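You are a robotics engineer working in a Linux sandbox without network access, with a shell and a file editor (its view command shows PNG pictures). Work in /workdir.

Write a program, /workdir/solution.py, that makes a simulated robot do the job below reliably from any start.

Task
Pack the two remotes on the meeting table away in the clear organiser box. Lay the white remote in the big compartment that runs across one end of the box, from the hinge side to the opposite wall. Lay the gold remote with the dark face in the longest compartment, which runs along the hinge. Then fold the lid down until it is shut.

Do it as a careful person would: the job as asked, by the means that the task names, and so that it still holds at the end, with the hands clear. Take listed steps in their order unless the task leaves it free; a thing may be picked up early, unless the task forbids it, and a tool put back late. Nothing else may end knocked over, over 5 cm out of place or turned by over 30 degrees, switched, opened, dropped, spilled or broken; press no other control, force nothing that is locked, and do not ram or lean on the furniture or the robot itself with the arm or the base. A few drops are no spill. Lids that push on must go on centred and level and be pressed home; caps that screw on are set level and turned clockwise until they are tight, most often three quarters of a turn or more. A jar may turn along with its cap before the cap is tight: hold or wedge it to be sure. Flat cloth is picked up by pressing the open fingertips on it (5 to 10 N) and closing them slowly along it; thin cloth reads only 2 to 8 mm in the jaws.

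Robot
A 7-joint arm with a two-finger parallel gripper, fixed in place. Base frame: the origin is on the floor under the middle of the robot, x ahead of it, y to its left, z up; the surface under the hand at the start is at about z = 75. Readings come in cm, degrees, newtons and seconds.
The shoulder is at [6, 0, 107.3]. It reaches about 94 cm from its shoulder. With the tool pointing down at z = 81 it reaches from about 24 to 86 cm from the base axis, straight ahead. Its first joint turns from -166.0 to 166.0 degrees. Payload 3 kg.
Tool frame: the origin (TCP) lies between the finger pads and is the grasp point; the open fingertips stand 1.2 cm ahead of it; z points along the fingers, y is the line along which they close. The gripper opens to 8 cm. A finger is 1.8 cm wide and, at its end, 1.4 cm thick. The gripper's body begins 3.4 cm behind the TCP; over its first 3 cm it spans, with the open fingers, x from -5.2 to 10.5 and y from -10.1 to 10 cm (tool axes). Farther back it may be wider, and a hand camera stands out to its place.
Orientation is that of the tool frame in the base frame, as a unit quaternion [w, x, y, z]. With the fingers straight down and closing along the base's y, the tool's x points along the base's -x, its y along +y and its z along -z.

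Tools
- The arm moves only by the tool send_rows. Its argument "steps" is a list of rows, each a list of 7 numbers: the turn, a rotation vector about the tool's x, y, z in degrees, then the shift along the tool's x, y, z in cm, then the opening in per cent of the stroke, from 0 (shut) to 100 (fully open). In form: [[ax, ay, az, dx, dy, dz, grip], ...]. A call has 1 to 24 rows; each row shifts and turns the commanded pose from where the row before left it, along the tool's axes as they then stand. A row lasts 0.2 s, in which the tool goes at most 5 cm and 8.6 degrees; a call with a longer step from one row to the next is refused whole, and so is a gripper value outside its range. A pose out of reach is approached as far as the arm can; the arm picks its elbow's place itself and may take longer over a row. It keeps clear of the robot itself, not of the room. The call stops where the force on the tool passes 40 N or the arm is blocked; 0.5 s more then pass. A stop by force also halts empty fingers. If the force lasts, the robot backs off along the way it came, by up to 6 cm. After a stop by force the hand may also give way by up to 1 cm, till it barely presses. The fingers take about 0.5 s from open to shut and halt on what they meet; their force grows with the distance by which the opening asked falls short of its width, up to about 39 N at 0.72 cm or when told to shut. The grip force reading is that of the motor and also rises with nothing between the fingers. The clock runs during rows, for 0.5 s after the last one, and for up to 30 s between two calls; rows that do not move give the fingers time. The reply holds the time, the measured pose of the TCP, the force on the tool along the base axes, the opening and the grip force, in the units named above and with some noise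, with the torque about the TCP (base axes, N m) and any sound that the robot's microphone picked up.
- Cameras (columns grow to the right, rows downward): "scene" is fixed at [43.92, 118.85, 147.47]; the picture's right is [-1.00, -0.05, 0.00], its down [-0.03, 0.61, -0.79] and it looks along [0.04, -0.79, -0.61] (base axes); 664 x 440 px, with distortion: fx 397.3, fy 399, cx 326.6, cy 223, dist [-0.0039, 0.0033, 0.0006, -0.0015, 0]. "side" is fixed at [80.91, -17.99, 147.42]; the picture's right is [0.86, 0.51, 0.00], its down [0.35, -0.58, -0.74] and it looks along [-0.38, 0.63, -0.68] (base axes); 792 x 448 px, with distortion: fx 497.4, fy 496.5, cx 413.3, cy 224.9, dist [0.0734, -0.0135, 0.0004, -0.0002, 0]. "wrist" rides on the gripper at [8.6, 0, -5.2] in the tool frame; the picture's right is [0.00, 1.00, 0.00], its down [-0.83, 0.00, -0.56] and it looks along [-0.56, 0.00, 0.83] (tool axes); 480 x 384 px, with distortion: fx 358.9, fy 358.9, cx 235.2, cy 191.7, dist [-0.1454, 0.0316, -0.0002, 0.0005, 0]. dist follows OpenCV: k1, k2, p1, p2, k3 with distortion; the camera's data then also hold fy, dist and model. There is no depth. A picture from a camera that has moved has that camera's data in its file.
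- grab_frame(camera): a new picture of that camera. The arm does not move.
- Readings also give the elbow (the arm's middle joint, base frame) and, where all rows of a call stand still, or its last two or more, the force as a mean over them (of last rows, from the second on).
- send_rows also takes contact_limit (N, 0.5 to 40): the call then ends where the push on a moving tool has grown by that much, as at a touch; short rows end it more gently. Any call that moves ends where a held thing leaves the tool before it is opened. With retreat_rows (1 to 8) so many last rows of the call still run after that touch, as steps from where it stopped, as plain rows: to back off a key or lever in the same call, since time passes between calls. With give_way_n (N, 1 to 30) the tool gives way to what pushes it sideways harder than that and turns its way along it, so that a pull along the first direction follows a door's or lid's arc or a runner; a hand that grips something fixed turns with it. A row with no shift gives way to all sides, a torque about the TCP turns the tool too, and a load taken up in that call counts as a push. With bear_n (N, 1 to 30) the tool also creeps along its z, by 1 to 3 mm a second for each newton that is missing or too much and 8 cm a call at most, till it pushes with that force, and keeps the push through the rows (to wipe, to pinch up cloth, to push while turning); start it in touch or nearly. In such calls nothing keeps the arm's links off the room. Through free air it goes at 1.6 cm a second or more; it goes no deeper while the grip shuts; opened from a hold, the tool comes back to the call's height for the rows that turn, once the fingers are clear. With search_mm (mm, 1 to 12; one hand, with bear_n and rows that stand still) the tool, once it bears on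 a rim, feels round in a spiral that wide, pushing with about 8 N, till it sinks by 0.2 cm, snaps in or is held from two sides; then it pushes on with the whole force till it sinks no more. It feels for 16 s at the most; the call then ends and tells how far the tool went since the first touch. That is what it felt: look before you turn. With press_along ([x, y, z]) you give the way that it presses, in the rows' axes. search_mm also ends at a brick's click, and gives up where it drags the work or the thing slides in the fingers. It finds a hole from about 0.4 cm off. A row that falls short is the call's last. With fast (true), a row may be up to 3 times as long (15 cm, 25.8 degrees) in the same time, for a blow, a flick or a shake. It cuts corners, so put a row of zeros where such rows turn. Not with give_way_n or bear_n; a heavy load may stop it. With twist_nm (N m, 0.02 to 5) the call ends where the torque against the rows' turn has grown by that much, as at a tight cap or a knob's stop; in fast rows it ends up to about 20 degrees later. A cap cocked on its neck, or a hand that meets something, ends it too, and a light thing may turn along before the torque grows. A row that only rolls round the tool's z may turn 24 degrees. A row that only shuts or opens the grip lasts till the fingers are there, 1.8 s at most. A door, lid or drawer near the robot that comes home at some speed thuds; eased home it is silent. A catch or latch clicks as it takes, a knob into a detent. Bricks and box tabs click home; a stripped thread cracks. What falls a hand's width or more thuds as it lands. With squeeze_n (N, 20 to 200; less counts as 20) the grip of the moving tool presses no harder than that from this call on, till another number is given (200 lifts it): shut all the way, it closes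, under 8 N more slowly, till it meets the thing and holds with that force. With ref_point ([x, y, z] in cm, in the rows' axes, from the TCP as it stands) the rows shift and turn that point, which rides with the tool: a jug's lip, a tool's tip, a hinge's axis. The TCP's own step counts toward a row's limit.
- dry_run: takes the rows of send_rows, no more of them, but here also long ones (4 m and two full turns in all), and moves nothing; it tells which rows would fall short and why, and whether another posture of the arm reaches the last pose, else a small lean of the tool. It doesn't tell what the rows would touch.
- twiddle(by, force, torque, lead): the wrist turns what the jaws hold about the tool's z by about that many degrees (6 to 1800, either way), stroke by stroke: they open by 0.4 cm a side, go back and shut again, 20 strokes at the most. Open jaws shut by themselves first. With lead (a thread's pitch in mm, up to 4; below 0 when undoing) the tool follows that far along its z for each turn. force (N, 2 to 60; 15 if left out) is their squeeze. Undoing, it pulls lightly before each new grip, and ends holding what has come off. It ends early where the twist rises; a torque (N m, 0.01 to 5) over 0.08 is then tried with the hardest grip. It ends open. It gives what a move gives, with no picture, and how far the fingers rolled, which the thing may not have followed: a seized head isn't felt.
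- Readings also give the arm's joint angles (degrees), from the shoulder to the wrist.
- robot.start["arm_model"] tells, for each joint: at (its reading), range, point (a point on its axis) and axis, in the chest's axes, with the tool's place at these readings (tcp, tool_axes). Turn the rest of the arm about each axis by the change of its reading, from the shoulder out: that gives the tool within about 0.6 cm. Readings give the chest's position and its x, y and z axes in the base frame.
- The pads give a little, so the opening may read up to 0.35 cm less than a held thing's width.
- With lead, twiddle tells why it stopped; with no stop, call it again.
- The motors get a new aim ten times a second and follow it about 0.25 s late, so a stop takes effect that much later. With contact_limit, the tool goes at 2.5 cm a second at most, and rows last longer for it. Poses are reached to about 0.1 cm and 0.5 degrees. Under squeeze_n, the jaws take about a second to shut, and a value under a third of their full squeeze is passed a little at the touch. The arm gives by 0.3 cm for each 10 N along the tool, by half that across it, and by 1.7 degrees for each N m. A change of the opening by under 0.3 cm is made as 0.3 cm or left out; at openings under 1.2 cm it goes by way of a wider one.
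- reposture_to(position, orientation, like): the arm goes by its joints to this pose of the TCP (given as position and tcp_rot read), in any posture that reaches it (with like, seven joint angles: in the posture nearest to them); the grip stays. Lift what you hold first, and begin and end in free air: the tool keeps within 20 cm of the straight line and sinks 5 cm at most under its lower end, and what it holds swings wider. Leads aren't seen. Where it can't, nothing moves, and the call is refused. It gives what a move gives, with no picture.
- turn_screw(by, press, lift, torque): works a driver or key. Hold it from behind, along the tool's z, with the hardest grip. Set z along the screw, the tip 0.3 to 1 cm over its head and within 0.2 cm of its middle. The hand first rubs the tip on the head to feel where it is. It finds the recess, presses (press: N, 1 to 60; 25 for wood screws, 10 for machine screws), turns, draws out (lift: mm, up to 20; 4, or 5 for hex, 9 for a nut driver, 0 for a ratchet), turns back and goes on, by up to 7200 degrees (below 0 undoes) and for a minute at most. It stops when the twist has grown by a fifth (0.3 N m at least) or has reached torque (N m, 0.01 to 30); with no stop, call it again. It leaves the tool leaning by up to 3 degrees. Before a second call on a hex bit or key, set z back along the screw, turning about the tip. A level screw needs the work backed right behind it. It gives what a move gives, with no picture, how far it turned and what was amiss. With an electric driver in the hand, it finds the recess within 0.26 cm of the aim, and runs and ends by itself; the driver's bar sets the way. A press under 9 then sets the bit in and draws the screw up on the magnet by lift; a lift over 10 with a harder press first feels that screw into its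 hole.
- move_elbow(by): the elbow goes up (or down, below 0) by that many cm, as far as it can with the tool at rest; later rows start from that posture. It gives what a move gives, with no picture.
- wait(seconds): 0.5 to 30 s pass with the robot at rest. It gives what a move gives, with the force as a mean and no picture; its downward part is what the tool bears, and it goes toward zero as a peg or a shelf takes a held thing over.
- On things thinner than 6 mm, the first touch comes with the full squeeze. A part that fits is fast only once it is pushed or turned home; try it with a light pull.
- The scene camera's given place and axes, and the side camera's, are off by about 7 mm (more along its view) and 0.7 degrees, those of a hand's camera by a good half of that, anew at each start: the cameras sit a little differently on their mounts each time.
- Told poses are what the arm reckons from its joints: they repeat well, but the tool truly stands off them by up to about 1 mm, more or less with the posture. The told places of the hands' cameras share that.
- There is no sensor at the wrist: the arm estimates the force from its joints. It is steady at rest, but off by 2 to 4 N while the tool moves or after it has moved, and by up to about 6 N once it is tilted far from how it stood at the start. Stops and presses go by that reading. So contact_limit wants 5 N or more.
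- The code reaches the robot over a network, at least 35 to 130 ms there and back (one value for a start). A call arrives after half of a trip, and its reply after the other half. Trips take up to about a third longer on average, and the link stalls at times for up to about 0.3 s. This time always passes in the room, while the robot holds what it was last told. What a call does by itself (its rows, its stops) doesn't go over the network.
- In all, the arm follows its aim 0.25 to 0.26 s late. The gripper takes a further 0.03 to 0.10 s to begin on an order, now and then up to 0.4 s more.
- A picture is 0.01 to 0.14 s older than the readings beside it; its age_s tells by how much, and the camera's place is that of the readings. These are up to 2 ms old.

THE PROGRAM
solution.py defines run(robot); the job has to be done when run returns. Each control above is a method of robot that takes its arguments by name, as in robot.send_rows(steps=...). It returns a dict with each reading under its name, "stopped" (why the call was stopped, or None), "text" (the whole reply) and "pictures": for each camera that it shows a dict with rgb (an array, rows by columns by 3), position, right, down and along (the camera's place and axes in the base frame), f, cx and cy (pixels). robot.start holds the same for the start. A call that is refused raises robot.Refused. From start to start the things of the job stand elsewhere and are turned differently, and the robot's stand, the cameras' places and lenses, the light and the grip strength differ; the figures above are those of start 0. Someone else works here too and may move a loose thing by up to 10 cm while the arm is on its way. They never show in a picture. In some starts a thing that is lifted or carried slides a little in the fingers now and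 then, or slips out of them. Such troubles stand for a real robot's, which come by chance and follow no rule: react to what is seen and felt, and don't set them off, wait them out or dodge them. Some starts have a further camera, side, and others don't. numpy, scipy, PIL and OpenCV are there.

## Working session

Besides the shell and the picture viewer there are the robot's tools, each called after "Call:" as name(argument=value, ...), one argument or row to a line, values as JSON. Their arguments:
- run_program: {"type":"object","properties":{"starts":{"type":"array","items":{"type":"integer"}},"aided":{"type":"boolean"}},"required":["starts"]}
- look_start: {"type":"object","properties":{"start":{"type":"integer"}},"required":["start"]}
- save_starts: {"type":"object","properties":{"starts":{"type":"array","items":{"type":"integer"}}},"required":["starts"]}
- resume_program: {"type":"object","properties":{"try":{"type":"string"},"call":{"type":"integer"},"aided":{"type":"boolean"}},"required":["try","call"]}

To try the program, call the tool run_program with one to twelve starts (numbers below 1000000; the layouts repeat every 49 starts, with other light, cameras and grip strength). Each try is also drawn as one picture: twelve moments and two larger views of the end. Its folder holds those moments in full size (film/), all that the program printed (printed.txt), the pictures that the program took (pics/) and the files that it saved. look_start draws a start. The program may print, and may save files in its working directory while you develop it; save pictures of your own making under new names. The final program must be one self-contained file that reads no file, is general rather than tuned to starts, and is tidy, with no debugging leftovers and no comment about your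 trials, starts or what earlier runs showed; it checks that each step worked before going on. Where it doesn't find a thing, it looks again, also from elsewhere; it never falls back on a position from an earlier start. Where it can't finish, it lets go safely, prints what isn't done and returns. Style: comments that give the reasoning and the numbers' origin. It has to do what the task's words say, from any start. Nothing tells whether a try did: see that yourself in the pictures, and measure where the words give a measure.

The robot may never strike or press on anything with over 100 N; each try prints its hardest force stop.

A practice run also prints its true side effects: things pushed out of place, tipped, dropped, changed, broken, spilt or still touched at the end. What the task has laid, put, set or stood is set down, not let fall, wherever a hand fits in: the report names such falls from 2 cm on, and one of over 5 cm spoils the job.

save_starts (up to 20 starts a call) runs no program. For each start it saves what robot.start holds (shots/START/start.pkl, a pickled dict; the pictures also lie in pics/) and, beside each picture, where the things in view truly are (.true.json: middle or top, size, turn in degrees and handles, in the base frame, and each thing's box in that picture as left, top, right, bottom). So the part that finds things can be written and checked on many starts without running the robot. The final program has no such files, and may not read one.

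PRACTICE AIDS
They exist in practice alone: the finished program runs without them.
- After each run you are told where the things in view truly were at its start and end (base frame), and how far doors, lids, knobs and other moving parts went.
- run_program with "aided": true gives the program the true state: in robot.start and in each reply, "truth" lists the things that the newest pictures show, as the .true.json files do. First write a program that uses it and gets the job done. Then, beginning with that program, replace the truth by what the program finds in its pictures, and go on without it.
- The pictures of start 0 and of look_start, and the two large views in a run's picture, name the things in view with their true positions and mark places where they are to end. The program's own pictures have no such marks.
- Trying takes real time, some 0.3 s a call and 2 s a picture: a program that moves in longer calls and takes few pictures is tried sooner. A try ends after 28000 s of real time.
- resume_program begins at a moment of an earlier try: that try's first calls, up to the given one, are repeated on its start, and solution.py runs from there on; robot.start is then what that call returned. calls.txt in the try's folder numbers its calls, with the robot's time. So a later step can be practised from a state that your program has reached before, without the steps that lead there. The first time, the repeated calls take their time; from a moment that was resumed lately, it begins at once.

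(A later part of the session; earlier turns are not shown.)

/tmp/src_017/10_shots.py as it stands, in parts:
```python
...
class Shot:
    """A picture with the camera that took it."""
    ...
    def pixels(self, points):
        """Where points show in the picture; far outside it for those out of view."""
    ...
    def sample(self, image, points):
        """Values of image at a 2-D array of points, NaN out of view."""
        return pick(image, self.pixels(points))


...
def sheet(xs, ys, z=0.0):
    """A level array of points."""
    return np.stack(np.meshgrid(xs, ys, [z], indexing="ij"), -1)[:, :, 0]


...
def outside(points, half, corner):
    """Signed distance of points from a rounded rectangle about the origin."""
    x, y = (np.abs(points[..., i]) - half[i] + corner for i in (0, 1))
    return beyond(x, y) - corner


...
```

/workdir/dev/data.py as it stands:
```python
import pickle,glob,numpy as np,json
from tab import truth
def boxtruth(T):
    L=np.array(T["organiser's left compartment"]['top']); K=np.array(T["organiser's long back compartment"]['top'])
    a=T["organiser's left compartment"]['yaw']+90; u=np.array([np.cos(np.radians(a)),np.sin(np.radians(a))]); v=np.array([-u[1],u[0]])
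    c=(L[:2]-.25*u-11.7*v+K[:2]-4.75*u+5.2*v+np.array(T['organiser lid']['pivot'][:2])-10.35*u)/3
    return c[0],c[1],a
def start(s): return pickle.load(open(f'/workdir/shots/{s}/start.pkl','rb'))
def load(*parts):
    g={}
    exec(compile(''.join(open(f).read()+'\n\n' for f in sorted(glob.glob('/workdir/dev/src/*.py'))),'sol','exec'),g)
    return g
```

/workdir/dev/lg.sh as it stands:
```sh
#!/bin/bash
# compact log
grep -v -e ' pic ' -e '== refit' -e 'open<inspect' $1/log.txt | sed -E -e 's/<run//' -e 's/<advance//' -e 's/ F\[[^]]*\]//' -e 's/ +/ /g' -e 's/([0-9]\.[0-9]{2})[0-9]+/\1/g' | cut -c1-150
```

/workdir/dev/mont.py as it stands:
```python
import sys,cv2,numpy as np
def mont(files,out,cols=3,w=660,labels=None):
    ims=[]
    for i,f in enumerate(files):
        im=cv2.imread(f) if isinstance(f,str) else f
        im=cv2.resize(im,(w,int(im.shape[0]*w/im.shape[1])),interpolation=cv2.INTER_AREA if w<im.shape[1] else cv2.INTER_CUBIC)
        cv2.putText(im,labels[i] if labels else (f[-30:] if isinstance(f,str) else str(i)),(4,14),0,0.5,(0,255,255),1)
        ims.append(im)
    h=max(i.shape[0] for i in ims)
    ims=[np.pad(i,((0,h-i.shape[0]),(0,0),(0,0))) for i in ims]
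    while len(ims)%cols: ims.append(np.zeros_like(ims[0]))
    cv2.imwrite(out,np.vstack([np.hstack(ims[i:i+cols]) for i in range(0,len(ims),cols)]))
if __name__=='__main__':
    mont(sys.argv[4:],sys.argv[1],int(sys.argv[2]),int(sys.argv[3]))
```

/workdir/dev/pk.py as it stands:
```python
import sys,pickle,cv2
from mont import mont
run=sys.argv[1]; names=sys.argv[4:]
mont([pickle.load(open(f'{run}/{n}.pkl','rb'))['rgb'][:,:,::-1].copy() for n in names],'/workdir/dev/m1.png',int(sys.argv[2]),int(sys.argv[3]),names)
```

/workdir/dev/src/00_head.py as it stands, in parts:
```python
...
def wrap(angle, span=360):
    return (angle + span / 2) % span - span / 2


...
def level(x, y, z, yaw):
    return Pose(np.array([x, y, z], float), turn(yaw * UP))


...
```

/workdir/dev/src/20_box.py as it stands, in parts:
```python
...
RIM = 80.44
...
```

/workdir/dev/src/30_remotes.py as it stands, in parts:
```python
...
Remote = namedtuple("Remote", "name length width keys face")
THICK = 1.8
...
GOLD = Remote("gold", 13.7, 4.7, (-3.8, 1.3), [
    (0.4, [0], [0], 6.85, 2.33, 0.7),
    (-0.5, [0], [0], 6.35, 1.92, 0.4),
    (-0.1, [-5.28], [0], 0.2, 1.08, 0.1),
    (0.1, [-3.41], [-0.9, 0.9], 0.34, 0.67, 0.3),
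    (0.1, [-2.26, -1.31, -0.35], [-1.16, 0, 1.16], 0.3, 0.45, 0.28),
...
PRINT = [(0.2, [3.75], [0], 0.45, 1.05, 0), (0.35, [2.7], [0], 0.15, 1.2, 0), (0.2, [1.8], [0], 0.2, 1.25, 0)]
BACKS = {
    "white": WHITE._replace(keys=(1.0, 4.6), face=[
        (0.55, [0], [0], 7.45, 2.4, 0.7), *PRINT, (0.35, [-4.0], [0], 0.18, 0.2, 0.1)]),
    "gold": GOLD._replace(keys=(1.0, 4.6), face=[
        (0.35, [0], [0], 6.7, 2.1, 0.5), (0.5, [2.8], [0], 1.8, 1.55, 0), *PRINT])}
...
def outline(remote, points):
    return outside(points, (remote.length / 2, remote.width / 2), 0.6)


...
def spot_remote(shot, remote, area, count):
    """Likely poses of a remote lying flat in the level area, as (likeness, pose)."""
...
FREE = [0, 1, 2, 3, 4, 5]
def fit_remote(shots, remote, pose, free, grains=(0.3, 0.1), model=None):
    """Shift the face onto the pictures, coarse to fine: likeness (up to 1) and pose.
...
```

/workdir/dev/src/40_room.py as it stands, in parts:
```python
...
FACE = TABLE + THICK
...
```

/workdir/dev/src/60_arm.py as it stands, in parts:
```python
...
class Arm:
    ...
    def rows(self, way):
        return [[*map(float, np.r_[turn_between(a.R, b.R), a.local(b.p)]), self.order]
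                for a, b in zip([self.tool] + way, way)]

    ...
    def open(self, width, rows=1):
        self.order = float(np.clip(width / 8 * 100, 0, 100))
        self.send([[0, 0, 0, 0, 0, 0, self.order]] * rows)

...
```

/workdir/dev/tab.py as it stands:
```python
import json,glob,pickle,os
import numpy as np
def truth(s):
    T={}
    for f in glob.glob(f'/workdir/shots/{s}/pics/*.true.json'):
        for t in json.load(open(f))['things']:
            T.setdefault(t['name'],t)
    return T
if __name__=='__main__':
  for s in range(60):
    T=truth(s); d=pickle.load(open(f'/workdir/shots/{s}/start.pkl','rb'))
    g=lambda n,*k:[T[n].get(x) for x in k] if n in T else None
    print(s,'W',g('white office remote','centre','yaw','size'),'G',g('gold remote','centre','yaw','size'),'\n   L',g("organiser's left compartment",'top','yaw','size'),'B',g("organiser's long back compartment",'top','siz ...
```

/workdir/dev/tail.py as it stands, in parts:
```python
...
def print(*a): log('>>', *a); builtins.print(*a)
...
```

```bash
cd /workdir/dev; ./lg.sh ../runs/050_start144 | grep -n -B32 -A22 "met something above" | cut -c1-140
```

```text
147-#151 t312.9 go<inspect n12 p[47.42, 24.89, 106.93] w0.0 q[40, -11, -9, 131, -2, 59, 1] 
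148- met 0.95 [58.77 31.03 0. ] -0.82
149- label 0.17 [-0.69 0. 4.32]
150- lid seen 86.0
151- in place white 0.90 [-3.33 26.62 77. ]
152- in place gold 0.42 [ -1.57 -15.17 77. ]
153-#157 t331.9 looks_at<examine<find n7 p[50.58, 51.55, 107.14] w8.01 q[51, 24, -3, 86, 1, 70, -1] 
154- examine white 0.92 [-3.42 26.97 76.8 ]
155- laying height 1.86
156-#161 t337.9 open<approach<take<pack n1 p[50.52, 51.63, 107.04] w6.89 q[51, 24, -3, 86, 1, 70, -1] 
157-#163 t340.1 go<approach<take<pack n6 p[55.93, 58.2, 85.55] w6.89 q[54, 49, -5, 79, 1, 43, 20] 
158- close look 0.88 0.05 0.06
159-#165 t342.0 take<pack n5 p[59.8, 60.31, 79.68] w6.89 q[51, 65, -4, 59, 1, 46, 19] 
160-#166 t344.0 feel<take<pack n7 p[59.84, 60.34, 76.46] w6.89 q[51, 70, -5, 55, 1, 46, 20] 
161-#167 t345.6 open<take<pack n1 p[59.83, 60.33, 76.43] w4.9 q[51, 70, -4, 54, 1, 46, 20] 
162- grip -0.75 1.6 6.9 [ 4.49 0. -1.14] 
163-#169 t347.5 back_off<take<pack n5 p[59.76, 60.34, 83.02] w4.9 q[51, 62, -4, 60, 1, 49, 19] 
164- lid 86.4 box [58.7 31.1] -1 | [-3.5 26.8 82.5] -149 0 | [-22.7 -18.4 75.9] 126 0
165- boxcheck [1.29 0.69 0.67] [0. 4.2 4.8]
166- boxcheck [1.06 0.63 0.53] [0. 4.2 8.4]
167- in hand 0.99 [ 0.01 -0. 0.01] [ 0. -0.15 0. ]
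168-#174 t351.1 go<pack n7 p[63.01, 42.54, 86.21] w4.9 q[61, 40, -25, 104, -2, 21, 46] 
169- lid 86.2 box [60.9 24.9] 7 | [-0. 17.9 84. ] 172 20 | [-26.5 -8.6 75.9] 118 0
170- in hand 0.34 [ 2.03 -0. 1.24] [-0. -7.64 -0. ]
171- in hand 0.10 [ 1.62 -0. 2.11] [ 0. -18.56 0. ]
172- in hand 0.87 [ 0.09 -0. -0.55] [-0. 5.85 -0. ]
173- laying height 1.75
174-#178 t354.3 go<pack n1 p[63.51, 42.52, 86.0] w4.9 q[55, 41, -19, 99, 2, 30, 40] 
175- lid 86.3 box [60.9 24.9] 7 | [ 0.3 17.8 84.3] 172 13 | [-26.5 -8.6 75.9] 118 0
176- in hand 0.88 [0.01 0. 0.01] [-0. -0.37 -0. ]
177-#180 t357.3 feel<pack n14 p[63.87, 42.45, 81.98] w4.9 q[53, 45, -18, 97, 3, 27, 40] stopped in row 11: the force on the tool changed by 
178- lid 86.3 box [60.9 24.9] 7 | [ 0.4 17.7 81.4] 172 0 | [-26.5 -8.6 75.9] 118 0
179:>> Mishap: the hand met something above the compartment
180-#181 t358.1 open<recover n1 p[63.86, 42.46, 81.98] w4.9 q[53, 45, -18, 97, 3, 27, 40] 
181-#182 t359.4 back_off<recover n3 p[63.57, 42.54, 86.07] w4.9 q[55, 40, -19, 99, 2, 29, 41] 
182- lid 86.3 box [60.9 24.9] 7 | [ 0.2 17.9 85.5] 172 0 | [-26.5 -8.6 75.9] 118 0
183-#184 t363.8 go<set_down<recover n17 p[59.92, 60.27, 80.33] w4.9 q[51, 65, -4, 58, -1, 48, 20] 
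184- lid 86.3 box [60.9 24.9] 7 | [-1.1 33.4 80.3] -157 7 | [-26.5 -8.6 75.9] 118 0
185-#185 t366.3 feel<set_down<recover n8 p[59.9, 60.35, 76.81] w4.9 q[51, 70, -4, 55, -1, 46, 20] stopped in row 8: the force on the tool ch
186- lid 86.3 box [60.9 24.9] 7 | [-1. 33.5 76.8] -157 6 | [-26.5 -8.6 75.9] 118 0
187-#186 t367.8 open<let_go<set_down<recover n3 p[59.85, 60.31, 76.8] w6.1 q[51, 69, -4, 55, -1, 46, 20] 
188- lid 86.3 box [60.9 24.9] 7 | [-1. 33.5 75.9] -157 0 | [-26.5 -8.6 75.9] 118 0
189-#187 t369.4 back_off<let_go<set_down<recover n5 p[59.85, 60.26, 82.93] w6.1 q[51, 62, -3, 60, -1, 50, 19] 
190-#189 t372.6 go<inspect n12 p[47.22, 24.92, 106.97] w6.1 q[38, -11, -6, 132, -2, 59, 2] 
191- met 0.09 [60.53 31.62 0. ] -3.95
192- met 0.93 [60.9 24.93 0. ] 6.50
193- label 0.23 [0.2 0. 5.19]
194- lid seen 86.0
195- in place white 0.58 [-3.42 32.19 77. ]
196- in place gold 0.37 [ -1.3 -15.98 77. ]
197-#195 t390.0 looks_at<examine<find n7 p[50.73, 51.95, 107.06] w8.01 q[49, 25, 0, 84, 0, 71, 0] 
198- examine white 0.92 [-1.3 33.47 76.8 ]
199- laying height 1.56
200-#199 t394.6 open<approach<take<pack n1 p[50.71, 51.93, 107.01] w6.89 q[49, 25, 0, 84, 0, 71, 0] 
201-#201 t399.9 go<approach<take<pack n22 p[53.04, 55.98, 89.61] w6.89 q[34, 46, 21, 79, -17, 58, -122] 
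```

```bash
cd /workdir/dev; ./lg.sh ../runs/050_start131 | sed -n '/#57 /,/#124 /p' | cut -c1-130 | head -70; python3 pk.py ../runs/050_start131 4 400 $(ls ../runs/050_start131 | grep wrist | sed 's/.pkl//' | awk '{n=substr($1,2,3)+0; if (n>=62 && n<=105) print}' | head -12)
```

```text
#57 t107.2 feel<take<pack n6 p[31.91, 37.33, 76.41] w6.71 q[61, 24, -4, 144, 10, 12, -72] 
#58 t108.8 open<take<pack n1 p[31.91, 37.33, 76.41] w4.65 q[62, 24, -4, 144, 10, 12, -72] 
 grip -1.0 1.6 6.7 [ 5.68 0. -0.41] 
#60 t110.5 back_off<take<pack n5 p[31.95, 37.31, 82.85] w4.65 q[64, 13, -8, 146, 5, 21, -67] 
 lid 86.0 box [54. 53.4] 90 | [ 0.2 11.6 76.1] -180 0 | [-21.2 19.2 82.1] -151 3
 boxcheck [1.09 0.76 0.69] [0. 5.1 4.8]
 boxcheck [1.22 0.79 0.7 ] [ 0. 4.5 10.2]
 in hand 0.94 [ 0.07 -0. -0.31] [ 0. 2.59 -0. ]
 laying height 3.98
#66 t118.4 go<pack n16 p[51.09, 50.63, 89.72] w4.65 q[39, 34, 3, 99, 48, 52, -163] 
 lid 86.0 box [54. 53.4] 90 | [ 0.2 11.6 76.1] -180 0 | [-2.3 -2. 86.4] -104 42
#67 t120.2 go<pack n6 p[51.08, 56.54, 89.52] w4.65 q[42, 41, 4, 89, 45, 53, -157] 
 lid 86.0 box [54. 53.4] 90 | [ 0.2 11.6 76.1] -180 0 | [ 3.6 -2. 86.3] -104 42
 in hand 0.82 [ 0.06 -0. -0.31] [ 0. 2.37 -0. ]
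 laying height 3.83
#71 t124.6 go<pack n4 p[51.61, 50.45, 89.37] w0.0 q[40, 33, 2, 102, 50, 46, -161] stopped in row 4: the held thing left the tool; 
 lid 86.1 box [54. 53.4] 90 | [ 0.2 11.5 76.1] -180 0 | [ 6.7 -1.9 76.3] 88 180
>> Mishap: stopped in row 4: the held thing left the tool; the commanded pose is now the measured one
#72 t125.4 open<recover n1 p[51.57, 50.49, 89.38] w0.0 q[40, 33, 2, 102, 50, 46, -161] 
#74 t130.8 go<inspect n22 p[46.39, 43.96, 105.7] w0.0 q[61, 9, -15, 110, 6, 60, -16] 
#75 t131.9 go<inspect n2 p[45.93, 43.71, 106.93] w0.0 q[62, 8, -16, 109, 2, 64, -2] 
 met 0.85 [54. 53.56 0. ] 89.94
 label 0.06 [ 2.05 -0. 6. ]
 lid seen 86.0
 in place white 0.91 [ 0.17 11.48 77. ]
 in place gold 0.39 [-1.93 0.3 77. ]
#81 t143.6 looks_at<examine<find n2 p[51.18, 44.35, 106.98] w8.0 q[63, 16, -21, 99, 6, 67, -4] 
 examine gold 0.51 [ 1.14 15.75 76.8 ]
#84 t148.8 looks_at<examine<find n14 p[60.79, 42.86, 107.0] w8.0 q[46, 27, -11, 81, 5, 72, -84] 
 examine free gold 0.48 (array([ -2.85, -14.89, 80.37]), array([-0.02, -0.22, 0.98])) BACK
#87 t175.5 looks_at<examine<find n14 p[33.89, 47.07, 106.98] w8.0 q[67, 0, -7, 119, 0, 61, 1] 
 examine gold 0.34 [-1.9 11.5 76.8]
#90 t180.4 looks_at<examine<find n14 p[43.62, 48.05, 106.93] w8.0 q[62, 11, -11, 105, 2, 65, -84] 
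 examine free gold 0.64 (array([ 6.46, -1.75, 77.06]), array([ 0.01, -0.07, 1. ])) BACK
#93 t207.4 looks_at<examine<examine<find n14 p[50.7, 53.85, 107.17] w8.0 q[65, 29, -20, 79, 10, 73, -5] 
 examine gold 0.46 [-7.22 -8.05 76.8 ]
#96 t212.3 looks_at<examine<examine<find n14 p[60.32, 53.47, 107.01] w8.0 q[48, 46, -7, 50, 5, 84, -83] 
 examine free gold 0.47 (array([ -8.1 , -12.74, 76.93]), array([-0.1 , -0.52, 0.85])) BACK
#99 t239.8 looks_at<examine<find n14 p[21.97, 75.16, 107.07] w8.0 q[81, 49, -7, 45, 5, 87, -1] 
 examine gold 0.33 [54.08 10.99 76.8 ]
#102 t244.8 looks_at<examine<find n14 p[28.43, 73.61, 106.92] w8.0 q[73, 49, 0, 44, 0, 87, -80] 
 examine free gold 0.61 (array([52.6 , 11.91, 81.37]), array([-0.1 , -0.04, 0.99])) BACK
#105 t269.1 looks_at<examine<examine<find n14 p[30.71, 72.64, 106.9] w8.0 q[76, 48, -10, 46, 7, 86, -2] 
 examine gold 0.36 [54.52 -6.59 76.8 ]
#108 t274.1 looks_at<examine<examine<find n14 p[35.83, 70.8, 107.15] w8.0 q[66, 48, 2, 45, -1, 86, -79] 
 examine free gold 0.60 (array([31.88, -9.06, 74.18]), array([-0.06, -0.13, 0.99])) BACK
#111 t301.5 go<inspect n18 p[45.91, 43.75, 106.87] w8.0 q[64, 8, -17, 109, 3, 63, -2] 
 met 0.86 [54.01 53.53 0. ] 89.94
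 label 0.02 [ 1.02 -0. 2.76]
 lid seen 86.0
 in place white 0.91 [ 0.17 11.49 77. ]
 in place gold 0.39 [-1.94 0.29 77. ]
 hold 54 44.82 [56.81 39.75 -6.98 51. 10.74 81.66 50.95] [ 0. 0.17 -0.98]
#114 t306.4 reposture<begin_swing<swing_lid<fold_lid n3 p[45.84, 43.75, 115.01] w8.0 q[63, 6, -16, 100, 2, 74, -1] 
#115 t308.6 reposture_to reposture<reposture<begin_swing<swing_lid<fold_lid n0 p[50.44, 62.43, 115.02] w8.0 q[56, 40, -7, 50, 10, 
 boxcheck [1.13 0.73 0.68] [0. 4.8 9.6]
 boxcheck [1.19 0.79 0.69] [0. 4.8 4.8]
#119 t310.9 open<begin_swing<swing_lid<fold_lid n1 p[50.41, 62.44, 114.99] w5.21 q[56, 40, -6, 51, 10, 82, 51] 
#120 t312.1 begin_swing<swing_lid<fold_lid n3 p[50.44, 62.45, 106.46] w5.21 q[57, 38, -6, 67, 11, 68, 49] 
#121 t314.0 swing_lid<fold_lid n6 p[50.51, 64.7, 100.01] w5.21 q[57, 43, -5, 67, 11, 60, 50] 
#122 t319.0 swing_lid<fold_lid n22 p[50.36, 50.31, 95.99] w5.21 q[22, 23, 25, 115, 83, 27, -30] 
 lid 42.9 box [54. 53.4] 90 | [ 0.2 11.5 76.1] -180 0 | [ 6.7 -1.9 76.3] 88 180
#123 t323.5 swing_lid<fold_lid n19 p[50.4, 44.79, 84.47] w5.21 q[20, 32, 22, 117, 96, 31, -51] 
 lid 5.0 box [54. 53.5] 90 | [ 0.1 11.5 76.1] -180 0 | [ 6.6 -1.9 76.3] 88 180
#124 t328.5 swing_lid<fold_lid n22 p[50.34, 41.94, 82.96] w5.21 q[17, 32, 21, 120, 97, 33, -56] thud 
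```

View /workdir/dev/m1.png

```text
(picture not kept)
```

```bash
cd /workdir/dev; ./lg.sh ../runs/050_start134 | sed -n '/#141 /,/#179 /p' | cut -c1-130; cd ../runs; echo; grep -H "in hand" 04[2-9]*/log.txt 050*/log.txt 03[3-9]*/log.txt | sed -e 's/[][]/ /g' | awk '$4>0.65 && ($9>1.5 || $9<-1.5 || $7>0.15 || $7<-0.15) {printf "%s dx %.2f dz %.2f rot %.1f\n",$1,$5,$7,$9}'
```

```text
042_start21/log.txt: dx 0.04 dz -0.18 rot 1.5
042_start24/log.txt: dx 0.06 dz -0.41 rot 3.8
042_start24/log.txt: dx 0.08 dz -0.30 rot 3.0
042_start41/log.txt: dx 0.08 dz 0.13 rot -1.5
043_start102/log.txt: dx -0.03 dz -0.44 rot -4.0
043_start108/log.txt: dx -0.04 dz -0.28 rot -2.0
044_start112/log.txt: dx 0.08 dz 0.15 rot -1.5
044_start113/log.txt: dx -0.03 dz -0.51 rot -3.4
044_start121/log.txt: dx 0.05 dz -0.46 rot 4.0
044_start121/log.txt: dx -0.03 dz -0.45 rot -3.7
044_start128/log.txt: dx 0.02 dz -0.06 rot -2.0
044_start128/log.txt: dx 0.09 dz -0.16 rot 1.5
050_start131/log.txt: dx 0.07 dz -0.31 rot 2.6
050_start131/log.txt: dx 0.06 dz -0.31 rot 2.4
050_start132/log.txt: dx 0.05 dz -0.31 rot 4.0
050_start133/log.txt: dx 0.02 dz 0.03 rot 5.8
050_start133/log.txt: dx -0.01 dz -0.02 rot -4.0
050_start144/log.txt: dx 0.09 dz -0.55 rot 5.8
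034_start22/log.txt: dx 0.13 dz -0.18 rot 1.9
035_start31/log.txt: dx 0.07 dz -0.94 rot 4.7
035_start33/log.txt: dx 0.05 dz -0.25 rot 2.1
035_start33/log.txt: dx 0.21 dz -0.83 rot 7.6
035_start33/log.txt: dx -0.10 dz -0.19 rot 1.3
035_start33/log.txt: dx 0.09 dz 0.18 rot -1.5
035_start37/log.txt: dx 0.14 dz -0.41 rot 2.2
```

```bash
cd /workdir/dev; ./lg.sh ../runs/050_start134 | awk '/^#13[0-9] /{f=1} /^#180 /{f=0} f' | grep -v '^ lid\|boxcheck\|label\|in place\| met' | cut -c1-130; grep -n "dry" ../runs/050_start134/log.txt | tail -8 | cut -c1-330
```

```text
#131 t295.8 back_off<take<pack n5 p[64.69, 55.09, 83.07] w4.89 q[42, 60, 2, 62, -5, 48, 16] 
 in hand 0.99 [-0. -0. 0.] [ 0. -0.01 -0. ]
#136 t299.4 go<pack n7 p[68.51, 37.47, 86.19] w4.89 q[47, 41, -17, 100, -9, 22, 45] 
 in hand 0.97 [-0. -0. 0.] [0. 0.14 0. ]
#138 t303.1 feel<pack n14 p[68.99, 37.43, 79.7] w4.89 q[46, 49, -16, 97, -8, 16, 46] 
#139 t304.3 open<let_go<pack n3 p[68.98, 37.42, 79.69] w5.4 q[46, 49, -16, 97, -8, 16, 46] 
#140 t305.9 back_off<let_go<pack n5 p[68.44, 37.54, 86.13] w5.4 q[47, 41, -17, 100, -9, 21, 45] 
#142 t308.3 go<inspect n8 p[52.11, 21.07, 107.09] w5.4 q[35, -7, -10, 126, -2, 60, 1] 
#148 t320.2 looks_at<examine<find n5 p[35.72, 12.83, 107.04] w8.0 q[34, -42, -10, 156, -7, 65, 6] 
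 examine gold 0.88 [-20.64 -10.24 76.8 ]
 laying height 4.17
#153 t326.2 open<approach<take<pack n1 p[35.78, 12.88, 107.06] w6.7 q[34, -42, -10, 156, -7, 66, 6] 
#155 t328.8 go<approach<take<pack n9 p[43.27, 16.65, 85.69] w6.7 q[62, 2, -35, 157, 32, 16, -73] 
 close look 0.78 0.21 0.61
#157 t330.9 take<pack n6 p[44.95, 21.53, 79.71] w6.7 q[59, 20, -23, 146, 60, 15, -90] 
#158 t332.7 feel<take<pack n6 p[45.04, 21.51, 76.78] w6.7 q[54, 25, -17, 142, 70, 13, -99] 
#159 t334.2 open<take<pack n1 p[45.04, 21.52, 76.78] w4.64 q[54, 25, -17, 142, 70, 13, -99] 
 grip 1.0 1.35 6.7 [ 5.47 0. -1.02] 
#161 t336.2 back_off<take<pack n5 p[44.88, 21.5, 83.26] w0.0 q[63, 13, -29, 149, 46, 17, -79] stopped in row 5: the held thing lef
>> Mishap: stopped in row 5: the held thing left the tool; the commanded pose is now the measured one
#162 t337.1 open<recover n1 p[44.89, 21.5, 83.25] w0.0 q[63, 13, -29, 149, 46, 17, -79] 
#164 t340.1 go<inspect n10 p[52.03, 20.97, 107.0] w0.0 q[71, -10, -45, 127, -8, 61, 6] 
#170 t351.8 looks_at<examine<find n5 p[35.64, 12.99, 106.89] w8.0 q[57, -48, -30, 156, -24, 69, 20] 
 examine gold 0.86 [-20.58 -8.93 76.8 ]
 laying height 3.94
#174 t356.7 open<approach<take<pack n1 p[35.7, 13.06, 106.9] w6.7 q[58, -48, -30, 156, -24, 70, 20] 
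#176 t362.0 go<approach<take<pack n22 p[39.5, 11.07, 89.6] w6.7 q[66, -26, -60, 174, 9, 7, 70] 
#177 t364.0 go<approach<take<pack n7 p[40.7, 10.58, 84.13] w6.7 q[98, -37, -96, 170, 29, -8, 79] 
 close look 0.81 0.22 0.35
#179 t365.6 take<pack n4 p[40.96, 11.73, 79.8] w6.7 q[112, -46, -111, 166, 27, -17, 75] 
```

```bash
cd /workdir/dev; export OMP_NUM_THREADS=1 OPENBLAS_NUM_THREADS=1; cat > t48.py <<'P'
from data import *
import glob
g=load(); globals().update(g)
np.set_printoptions(precision=2,suppress=True,linewidth=200)
ims=[]; rows=[]
for f in sorted(glob.glob('/workdir/runs/0[345]*/p*_wrist.pkl')):
    if f.split('/')[3][:3] not in ('034','035','036','037','038','039','040','041','050'): continue
    d=pickle.load(open(f,'rb')); T=d['truth'].get('gold remote')
    if not T or (T.get('tilt') or 0)<150 or 'examine' not in d.get('who','') and 'inspect' not in d.get('who',''): continue
    s=Shot(d); c=np.array(T['centre']); px=s.pixels(c)
    if not(40<px[0]<440 and 40<px[1]<330): continue
    pose=level(c[0],c[1],c[2]+.7,T['yaw']+90)
    pts=sheet(np.arange(-10,10,.1),np.arange(-5,5,.1)); tone=s.sample(s.tone,pose(pts)); e=outline(GOLD,pts)
    gr=tone@np.array([-1,2,-1],np.float32)
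    rows.append((f,)); print(f[14:],d['who'][5:20],'lid',d['truth']['organiser lid'].get('now'),'in %.2f out %.2f'%(np.nanmedian(gr[e<-.5]),np.nanmedian(gr[(e>.7)&(e<2.2)])))
    ims.append(np.nan_to_num(np.exp(tone)-8).clip(0,255).astype(np.uint8)[:,:,::-1])
    ims.append(np.repeat(np.nan_to_num(gr*300+60).clip(0,255).astype(np.uint8)[...,None],3,2))
while len(ims)%16: ims.append(ims[0]*0)
cv2.imwrite('m1.png',np.vstack([np.hstack(ims[i:i+16]) for i in range(0,len(ims),16)]))
P
python3 t48.py
```

```text
034_start13/p084_wrist.pkl looks_at<examin lid 191.7 in 0.04 out 0.06
034_start13/p087_wrist.pkl looks_at<examin lid 191.7 in 0.09 out 0.06
034_start13/p127_wrist.pkl looks_at<examin lid 191.7 in 0.10 out 0.06
034_start13/p130_wrist.pkl looks_at<examin lid 191.7 in 0.09 out 0.07
034_start23/p042_wrist.pkl inspect lid 86.0 in 0.11 out 0.08
034_start23/p070_wrist.pkl inspect lid 86.0 in 0.11 out 0.08
034_start23/p094_wrist.pkl looks_at<examin lid 86.0 in 0.11 out 0.07
035_start42/p065_wrist.pkl inspect lid 86.0 in 0.10 out -0.03
035_start42/p070_wrist.pkl looks_at<examin lid 86.0 in 0.09 out -0.02
035_start42/p073_wrist.pkl looks_at<examin lid 86.0 in 0.05 out -0.02
035_start42/p089_wrist.pkl inspect lid -0.0 in 0.01 out -0.03
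050_start131/p077_wrist.pkl inspect lid 86.1 in 0.11 out -0.02
050_start131/p082_wrist.pkl looks_at<examin lid 86.1 in 0.11 out -0.02
050_start131/p085_wrist.pkl looks_at<examin lid 86.1 in 0.11 out -0.03
050_start131/p088_wrist.pkl looks_at<examin lid 86.1 in 0.11 out -0.02
050_start131/p091_wrist.pkl looks_at<examin lid 86.1 in 0.10 out -0.03
050_start131/p094_wrist.pkl looks_at<examin lid 86.1 in 0.11 out -0.02
050_start131/p097_wrist.pkl looks_at<examin lid 86.1 in 0.07 out -0.03
050_start131/p113_wrist.pkl inspect<advance lid 86.1 in 0.11 out -0.02
050_start131/p131_wrist.pkl inspect lid -0.0 in 0.01 out -0.02
050_start131/p136_wrist.pkl looks_at<examin lid -0.0 in 0.01 out -0.02
050_start131/p139_wrist.pkl looks_at<examin lid -0.0 in 0.01 out -0.02
050_start131/p164_wrist.pkl looks_at<examin lid -0.0 in 0.01 out -0.01
050_start131/p167_wrist.pkl looks_at<examin lid -0.0 in 0.01 out -0.02
050_start131/p170_wrist.pkl looks_at<examin lid -0.0 in 0.02 out -0.02
050_start131/p188_wrist.pkl looks_at<examin lid -0.0 in 0.02 out -0.02
050_start131/p191_wrist.pkl looks_at<examin lid -0.0 in 0.01 out -0.02
050_start131/p194_wrist.pkl looks_at<examin lid -0.0 in 0.03 out -0.02
050_start131/p203_wrist.pkl looks_at<examin lid -0.0 in 0.02 out -0.02
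050_start131/p206_wrist.pkl looks_at<examin lid -0.0 in 0.04 out -0.02
050_start131/p209_wrist.pkl looks_at<examin lid -0.0 in 0.01 out -0.02
050_start131/p221_wrist.pkl looks_at<examin lid -0.0 in 0.02 out -0.02
050_start131/p224_wrist.pkl looks_at<examin lid -0.0 in 0.03 out -0.02
```

View /workdir/dev/m1.png

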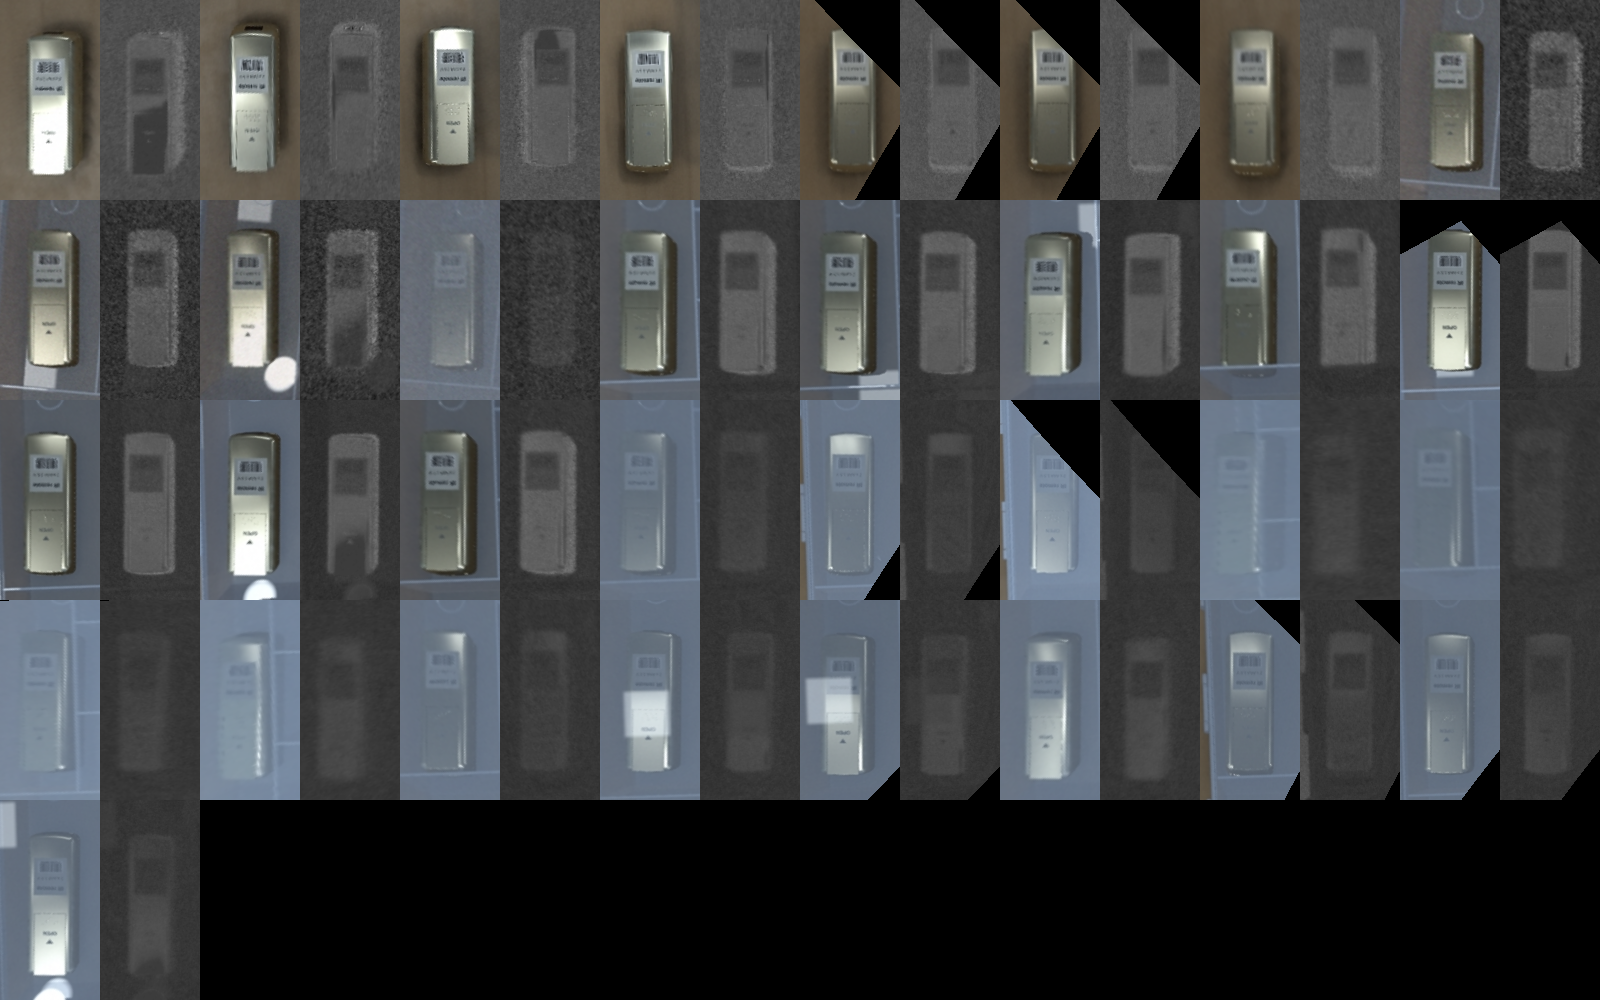

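```bash
cd /workdir/dev; export OMP_NUM_THREADS=1 OPENBLAS_NUM_THREADS=1; cat > t49.py <<'P'
from data import *
import copy,sys
g=load(); globals().update(g)
np.set_printoptions(precision=2,suppress=True,linewidth=200)
def shot(r,n): return Shot(pickle.load(open(f'/workdir/runs/{r}/p{n:03d}_wrist.pkl','rb')))
POS=[('034_start13',(84,87)),('034_start13',(127,130)),('034_start23',(94,97)),('035_start42',(70,73)),('050_start131',(82,85)),('050_start131',(88,91)),('050_start131',(94,97)),('050_start131',(136,139)),('050_start131',(188,191))]
NEG=[('049_start128',(17,20)),('049_start128',(23,26)),('049_start128',(30,33)),('050_start131',(100,103)),('050_start131',(106,109)),('034_start23',(88,91))]
def tinted(s,w):
    t=copy.copy(s); t.light=s.tone@np.array(w,np.float32); t.blueness=s.blueness*0; return t
M={'green':((-3,6,-3),GOLD._replace(face=[(0.25,[0],[0],6.85,2.35,.7),(0.0,[2.8],[0],1.8,1.55,0)])),
   'mix':((-2.7,6.4,-2.7),GOLD._replace(face=[(0.55,[0],[0],6.85,2.3,.7),(0.4,[2.8],[0],1.8,1.55,0),(0.1,[3.75],[0],.45,1.05,0),(0.25,[2.7],[0],.15,1.2,0),(0.1,[1.8],[0],.2,1.25,0)]))}
w,side=M[sys.argv[1]]
for r,ns in POS+NEG:
    raw=[shot(r,n) for n in ns]; shots=[tinted(s,w) for s in raw]
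    T=raw[-1].picture['truth']['gold remote']; c=np.array(T['centre'])
    e=shots[0].eye; near=e.p+e.R[:,2]*(FACE-e.p[2])/e.R[2,2]
    xs,ys=near[:2,None]+np.arange(-26,26,.2)
    fits=[fit_remote(shots,side,guess,FREE,(.5,.3,.15)) for s in shots for z in (FACE,FACE+3,RIM+THICK+.5) for _,guess in spot_remote(s,side,sheet(xs,ys,z),1)]
    l,p=max(fits,key=lambda f:f[0])
    l2,p2=fit_remote(raw,BACKS['gold'],p,FREE,(.3,.15))
    print('+' if (r,ns) in POS else '-',r,ns,'%.2f'%l,p.p-c,p.R[2],'%.0f'%wrap(p.yaw-T['yaw']-90),'| light %.2f'%l2,p2.p-c,'%.0f'%wrap(p2.yaw-T['yaw']-90),flush=True)
P
(python3 t49.py green > /tmp/a.txt &  python3 t49.py mix > /tmp/b.txt; wait); cat /tmp/a.txt; echo; cat /tmp/b.txt
```

```text
+ 034_start13 (84, 87) 0.41 [ -5.97 -10.19   8.51] [-0.21  0.    0.98] -178 | light 0.31 [ -6.59 -10.5    9.66] -177
+ 034_start13 (127, 130) 0.39 [ 19.23 -10.34   1.08] [-0.12  0.57  0.81] -96 | light 0.17 [ 18.16 -10.74   2.3 ] -96
+ 034_start23 (94, 97) 0.64 [-2.74  0.64  3.59] [-0.    0.09  1.  ] -178 | light 0.57 [-2.62  0.52  3.84] -177
+ 035_start42 (70, 73) 0.80 [ 0.21 -0.43  1.2 ] [-0.07  0.21  0.98] -178 | light 0.69 [ 0.19 -0.04  0.92] -180
+ 050_start131 (82, 85) 0.67 [-0.3  -0.12  0.91] [-0.02  0.38  0.92] -179 | light 0.69 [-0.38 -0.08  1.39] -180
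+ 050_start131 (88, 91) 0.63 [-0.2  -1.11  2.56] [-0.17  0.16  0.97] -174 | light 0.47 [-0.11 -0.78  2.37] -173
+ 050_start131 (94, 97) 0.69 [-0.34 -0.28  1.16] [-0.03  0.28  0.96] -179 | light 0.73 [-0.37 -0.09  1.3 ] -180
+ 050_start131 (136, 139) 0.67 [-0.24  0.04  0.76] [ 0.01 -0.21  0.98] 180 | light 0.56 [-0.25  0.    1.11] -180
+ 050_start131 (188, 191) 0.33 [29.11 -7.69  0.68] [-0.01  0.23  0.97] -13 | light 0.07 [28.65 -7.8   1.39] -15
- 049_start128 (17, 20) 0.47 [-24.24  18.53  -6.05] [-0.02 -0.07  1.  ] 3 | light 0.55 [-24.46  18.44  -5.62] 3
- 049_start128 (23, 26) 0.43 [-24.23  58.57  -5.81] [-0.04 -0.08  1.  ] 3 | light 0.48 [-24.51  58.64  -5.54] 3
- 049_start128 (30, 33) 0.41 [-0.29 -0.28 -0.12] [ 0.06 -0.01  1.  ] 179 | light 0.36 [-0.5  -0.28  0.33] 179
- 050_start131 (100, 103) 0.43 [-13.28  37.55   7.47] [-0.05  0.01  1.  ] -175 | light 0.55 [-14.01  37.35   7.49] -166
- 050_start131 (106, 109) 0.50 [-9.33  7.35  0.11] [-0.07 -0.25  0.97] -177 | light 0.39 [-9.23  7.97 -0.6 ] -178
- 034_start23 (88, 91) 0.51 [32.02 12.08  3.59] [-0.43  0.5   0.75] 15 | light 0.20 [30.93 12.7   3.9 ] 12

+ 034_start13 (84, 87) 0.72 [-0.33  0.03  1.37] [ 0.02 -0.16  0.99] 180 | light 0.71 [-0.3   0.08  1.26] -179
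+ 034_start13 (127, 130) 0.76 [-0.15  0.37  0.6 ] [ 0.   -0.16  0.99] 180 | light 0.76 [-0.11  0.2   0.94] 180
+ 034_start23 (94, 97) 0.65 [ 0.3  -0.3   0.51] [ 0.01 -0.08  1.  ] 179 | light 0.64 [ 0.15 -0.27  0.61] 179
+ 035_start42 (70, 73) 0.73 [0.14 0.07 0.8 ] [ 0.01 -0.11  0.99] 179 | light 0.69 [ 0.19 -0.04  0.93] -180
+ 050_start131 (82, 85) 0.78 [-0.34  0.11  1.23] [-0.01 -0.06  1.  ] 180 | light 0.70 [-0.38 -0.09  1.4 ] -180
+ 050_start131 (88, 91) 0.57 [0.02 0.14 0.9 ] [ 0.   -0.23  0.97] -178 | light 0.51 [-0.02 -0.03  1.  ] -179
+ 050_start131 (94, 97) 0.77 [-0.35  0.02  1.09] [-0.02 -0.12  0.99] 180 | light 0.73 [-0.36 -0.09  1.28] -180
+ 050_start131 (136, 139) 0.64 [-0.21  0.06  0.88] [-0.02 -0.22  0.97] 180 | light 0.56 [-0.25  0.    1.12] -180
+ 050_start131 (188, 191) 0.70 [-0.44  0.18  1.43] [-0.02 -0.03  1.  ] -179 | light 0.61 [-0.44 -0.04  1.56] -178
- 049_start128 (17, 20) 0.60 [-0.87 18.2  -0.56] [0.02 0.04 1.  ] 93 | light 0.63 [-1.08 18.11 -0.29] 93
- 049_start128 (23, 26) 0.55 [-24.16  49.76  -6.15] [0.   0.1  0.99] 2 | light 0.57 [-24.33  49.87  -5.99] 3
- 049_start128 (30, 33) 0.57 [-0.36  0.03  1.17] [ 0.02 -0.2   0.98] 2 | light 0.48 [-0.53 -0.08  1.48] 3
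- 050_start131 (100, 103) 0.59 [-13.94  46.33   5.59] [-0.1   0.02  0.99] -5 | light 0.61 [-14.47  45.37   6.34] -4
- 050_start131 (106, 109) 0.57 [-5.76 38.    7.3 ] [-0.13 -0.17  0.98] -168 | light 0.58 [-5.26 37.51  7.81] -162
- 034_start23 (88, 91) 0.39 [33.64 34.55  3.32] [0.19 0.15 0.97] 10 | light 0.45 [33.18 33.4   4.91] 19
```

```bash
cd /workdir/dev; export OMP_NUM_THREADS=1 OPENBLAS_NUM_THREADS=1; python3 - <<'P'
s=open('t49.py').read()
s=s[:s.index("    l2,p2=")]+'''    ST=Remote('s',2.7,2.2,None,[(0.5,[0],[0],3,3,0)]+[(t,[x[0]-2.8],y,*r) for t,x,y,*r in PRINT])
    st=[fit_remote(raw,ST,p@level(2.8,0,0,0),[0,1],gr)[0] for gr in ((.15,),(.1,))]
    pts=sheet(np.arange(-7,7,.1),np.arange(-2.4,2.4,.1)); es=outside(pts-[2.8,0,0],(1.8,1.55),0); eb=outline(GOLD,pts)
    col=[np.nanmedian(b[es<-.2])-np.nanmedian(b[(es>.3)&(eb<-.3)]) for b in (s.sample(s.blueness,p(pts)) for s in raw)]
    print('+' if (r,ns) in POS else '-',r,ns,'%.2f'%l,p.p-c,np.array(st),np.array(col),flush=True)
'''
s=s.replace("in POS+NEG:","in (POS+NEG)[int(sys.argv[2])::2]:")
open('t50.py','w').write(s)
P
(python3 t50.py mix 0 > /tmp/a.txt 2>/dev/null &  python3 t50.py mix 1 > /tmp/b.txt 2>/dev/null; wait); sort /tmp/a.txt /tmp/b.txt
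```

```text
+ 034_start13 (127, 130) 0.76 [-0.15  0.37  0.6 ] [0.68 0.64] [0.14 0.13]
+ 034_start13 (84, 87) 0.72 [-0.33  0.03  1.37] [0.52 0.42] [0.09 0.11]
+ 034_start23 (94, 97) 0.65 [ 0.3  -0.3   0.51] [0.84 0.81] [0.15  nan]
+ 035_start42 (70, 73) 0.73 [0.14 0.07 0.8 ] [0.72 0.7 ] [0.16 0.13]
+ 050_start131 (136, 139) 0.64 [-0.21  0.06  0.88] [0.62 0.61] [0.05 0.09]
+ 050_start131 (188, 191) 0.70 [-0.44  0.18  1.43] [0.6  0.56] [0.04 0.03]
+ 050_start131 (82, 85) 0.78 [-0.34  0.11  1.23] [0.67 0.65] [0.16 0.15]
+ 050_start131 (88, 91) 0.57 [0.02 0.14 0.9 ] [0.61 0.58] [0.14 0.17]
+ 050_start131 (94, 97) 0.77 [-0.35  0.02  1.09] [0.68 0.66] [0.17 0.16]
- 034_start23 (88, 91) 0.39 [33.64 34.55  3.32] [0.09 0.1 ] [-0.  0.]
- 049_start128 (17, 20) 0.60 [-0.87 18.2  -0.56] [0.46 0.47] [0.01 0.01]
- 049_start128 (23, 26) 0.55 [-24.16  49.76  -6.15] [0.06 0.07] [0.   0.01]
- 049_start128 (30, 33) 0.57 [-0.36  0.03  1.17] [0.1  0.16] [0.11 0.06]
- 050_start131 (100, 103) 0.59 [-13.94  46.33   5.59] [0.04 0.07] [-0.01   nan]
- 050_start131 (106, 109) 0.57 [-5.76 38.    7.3 ] [0.19 0.2 ] [-0.01   nan]
```

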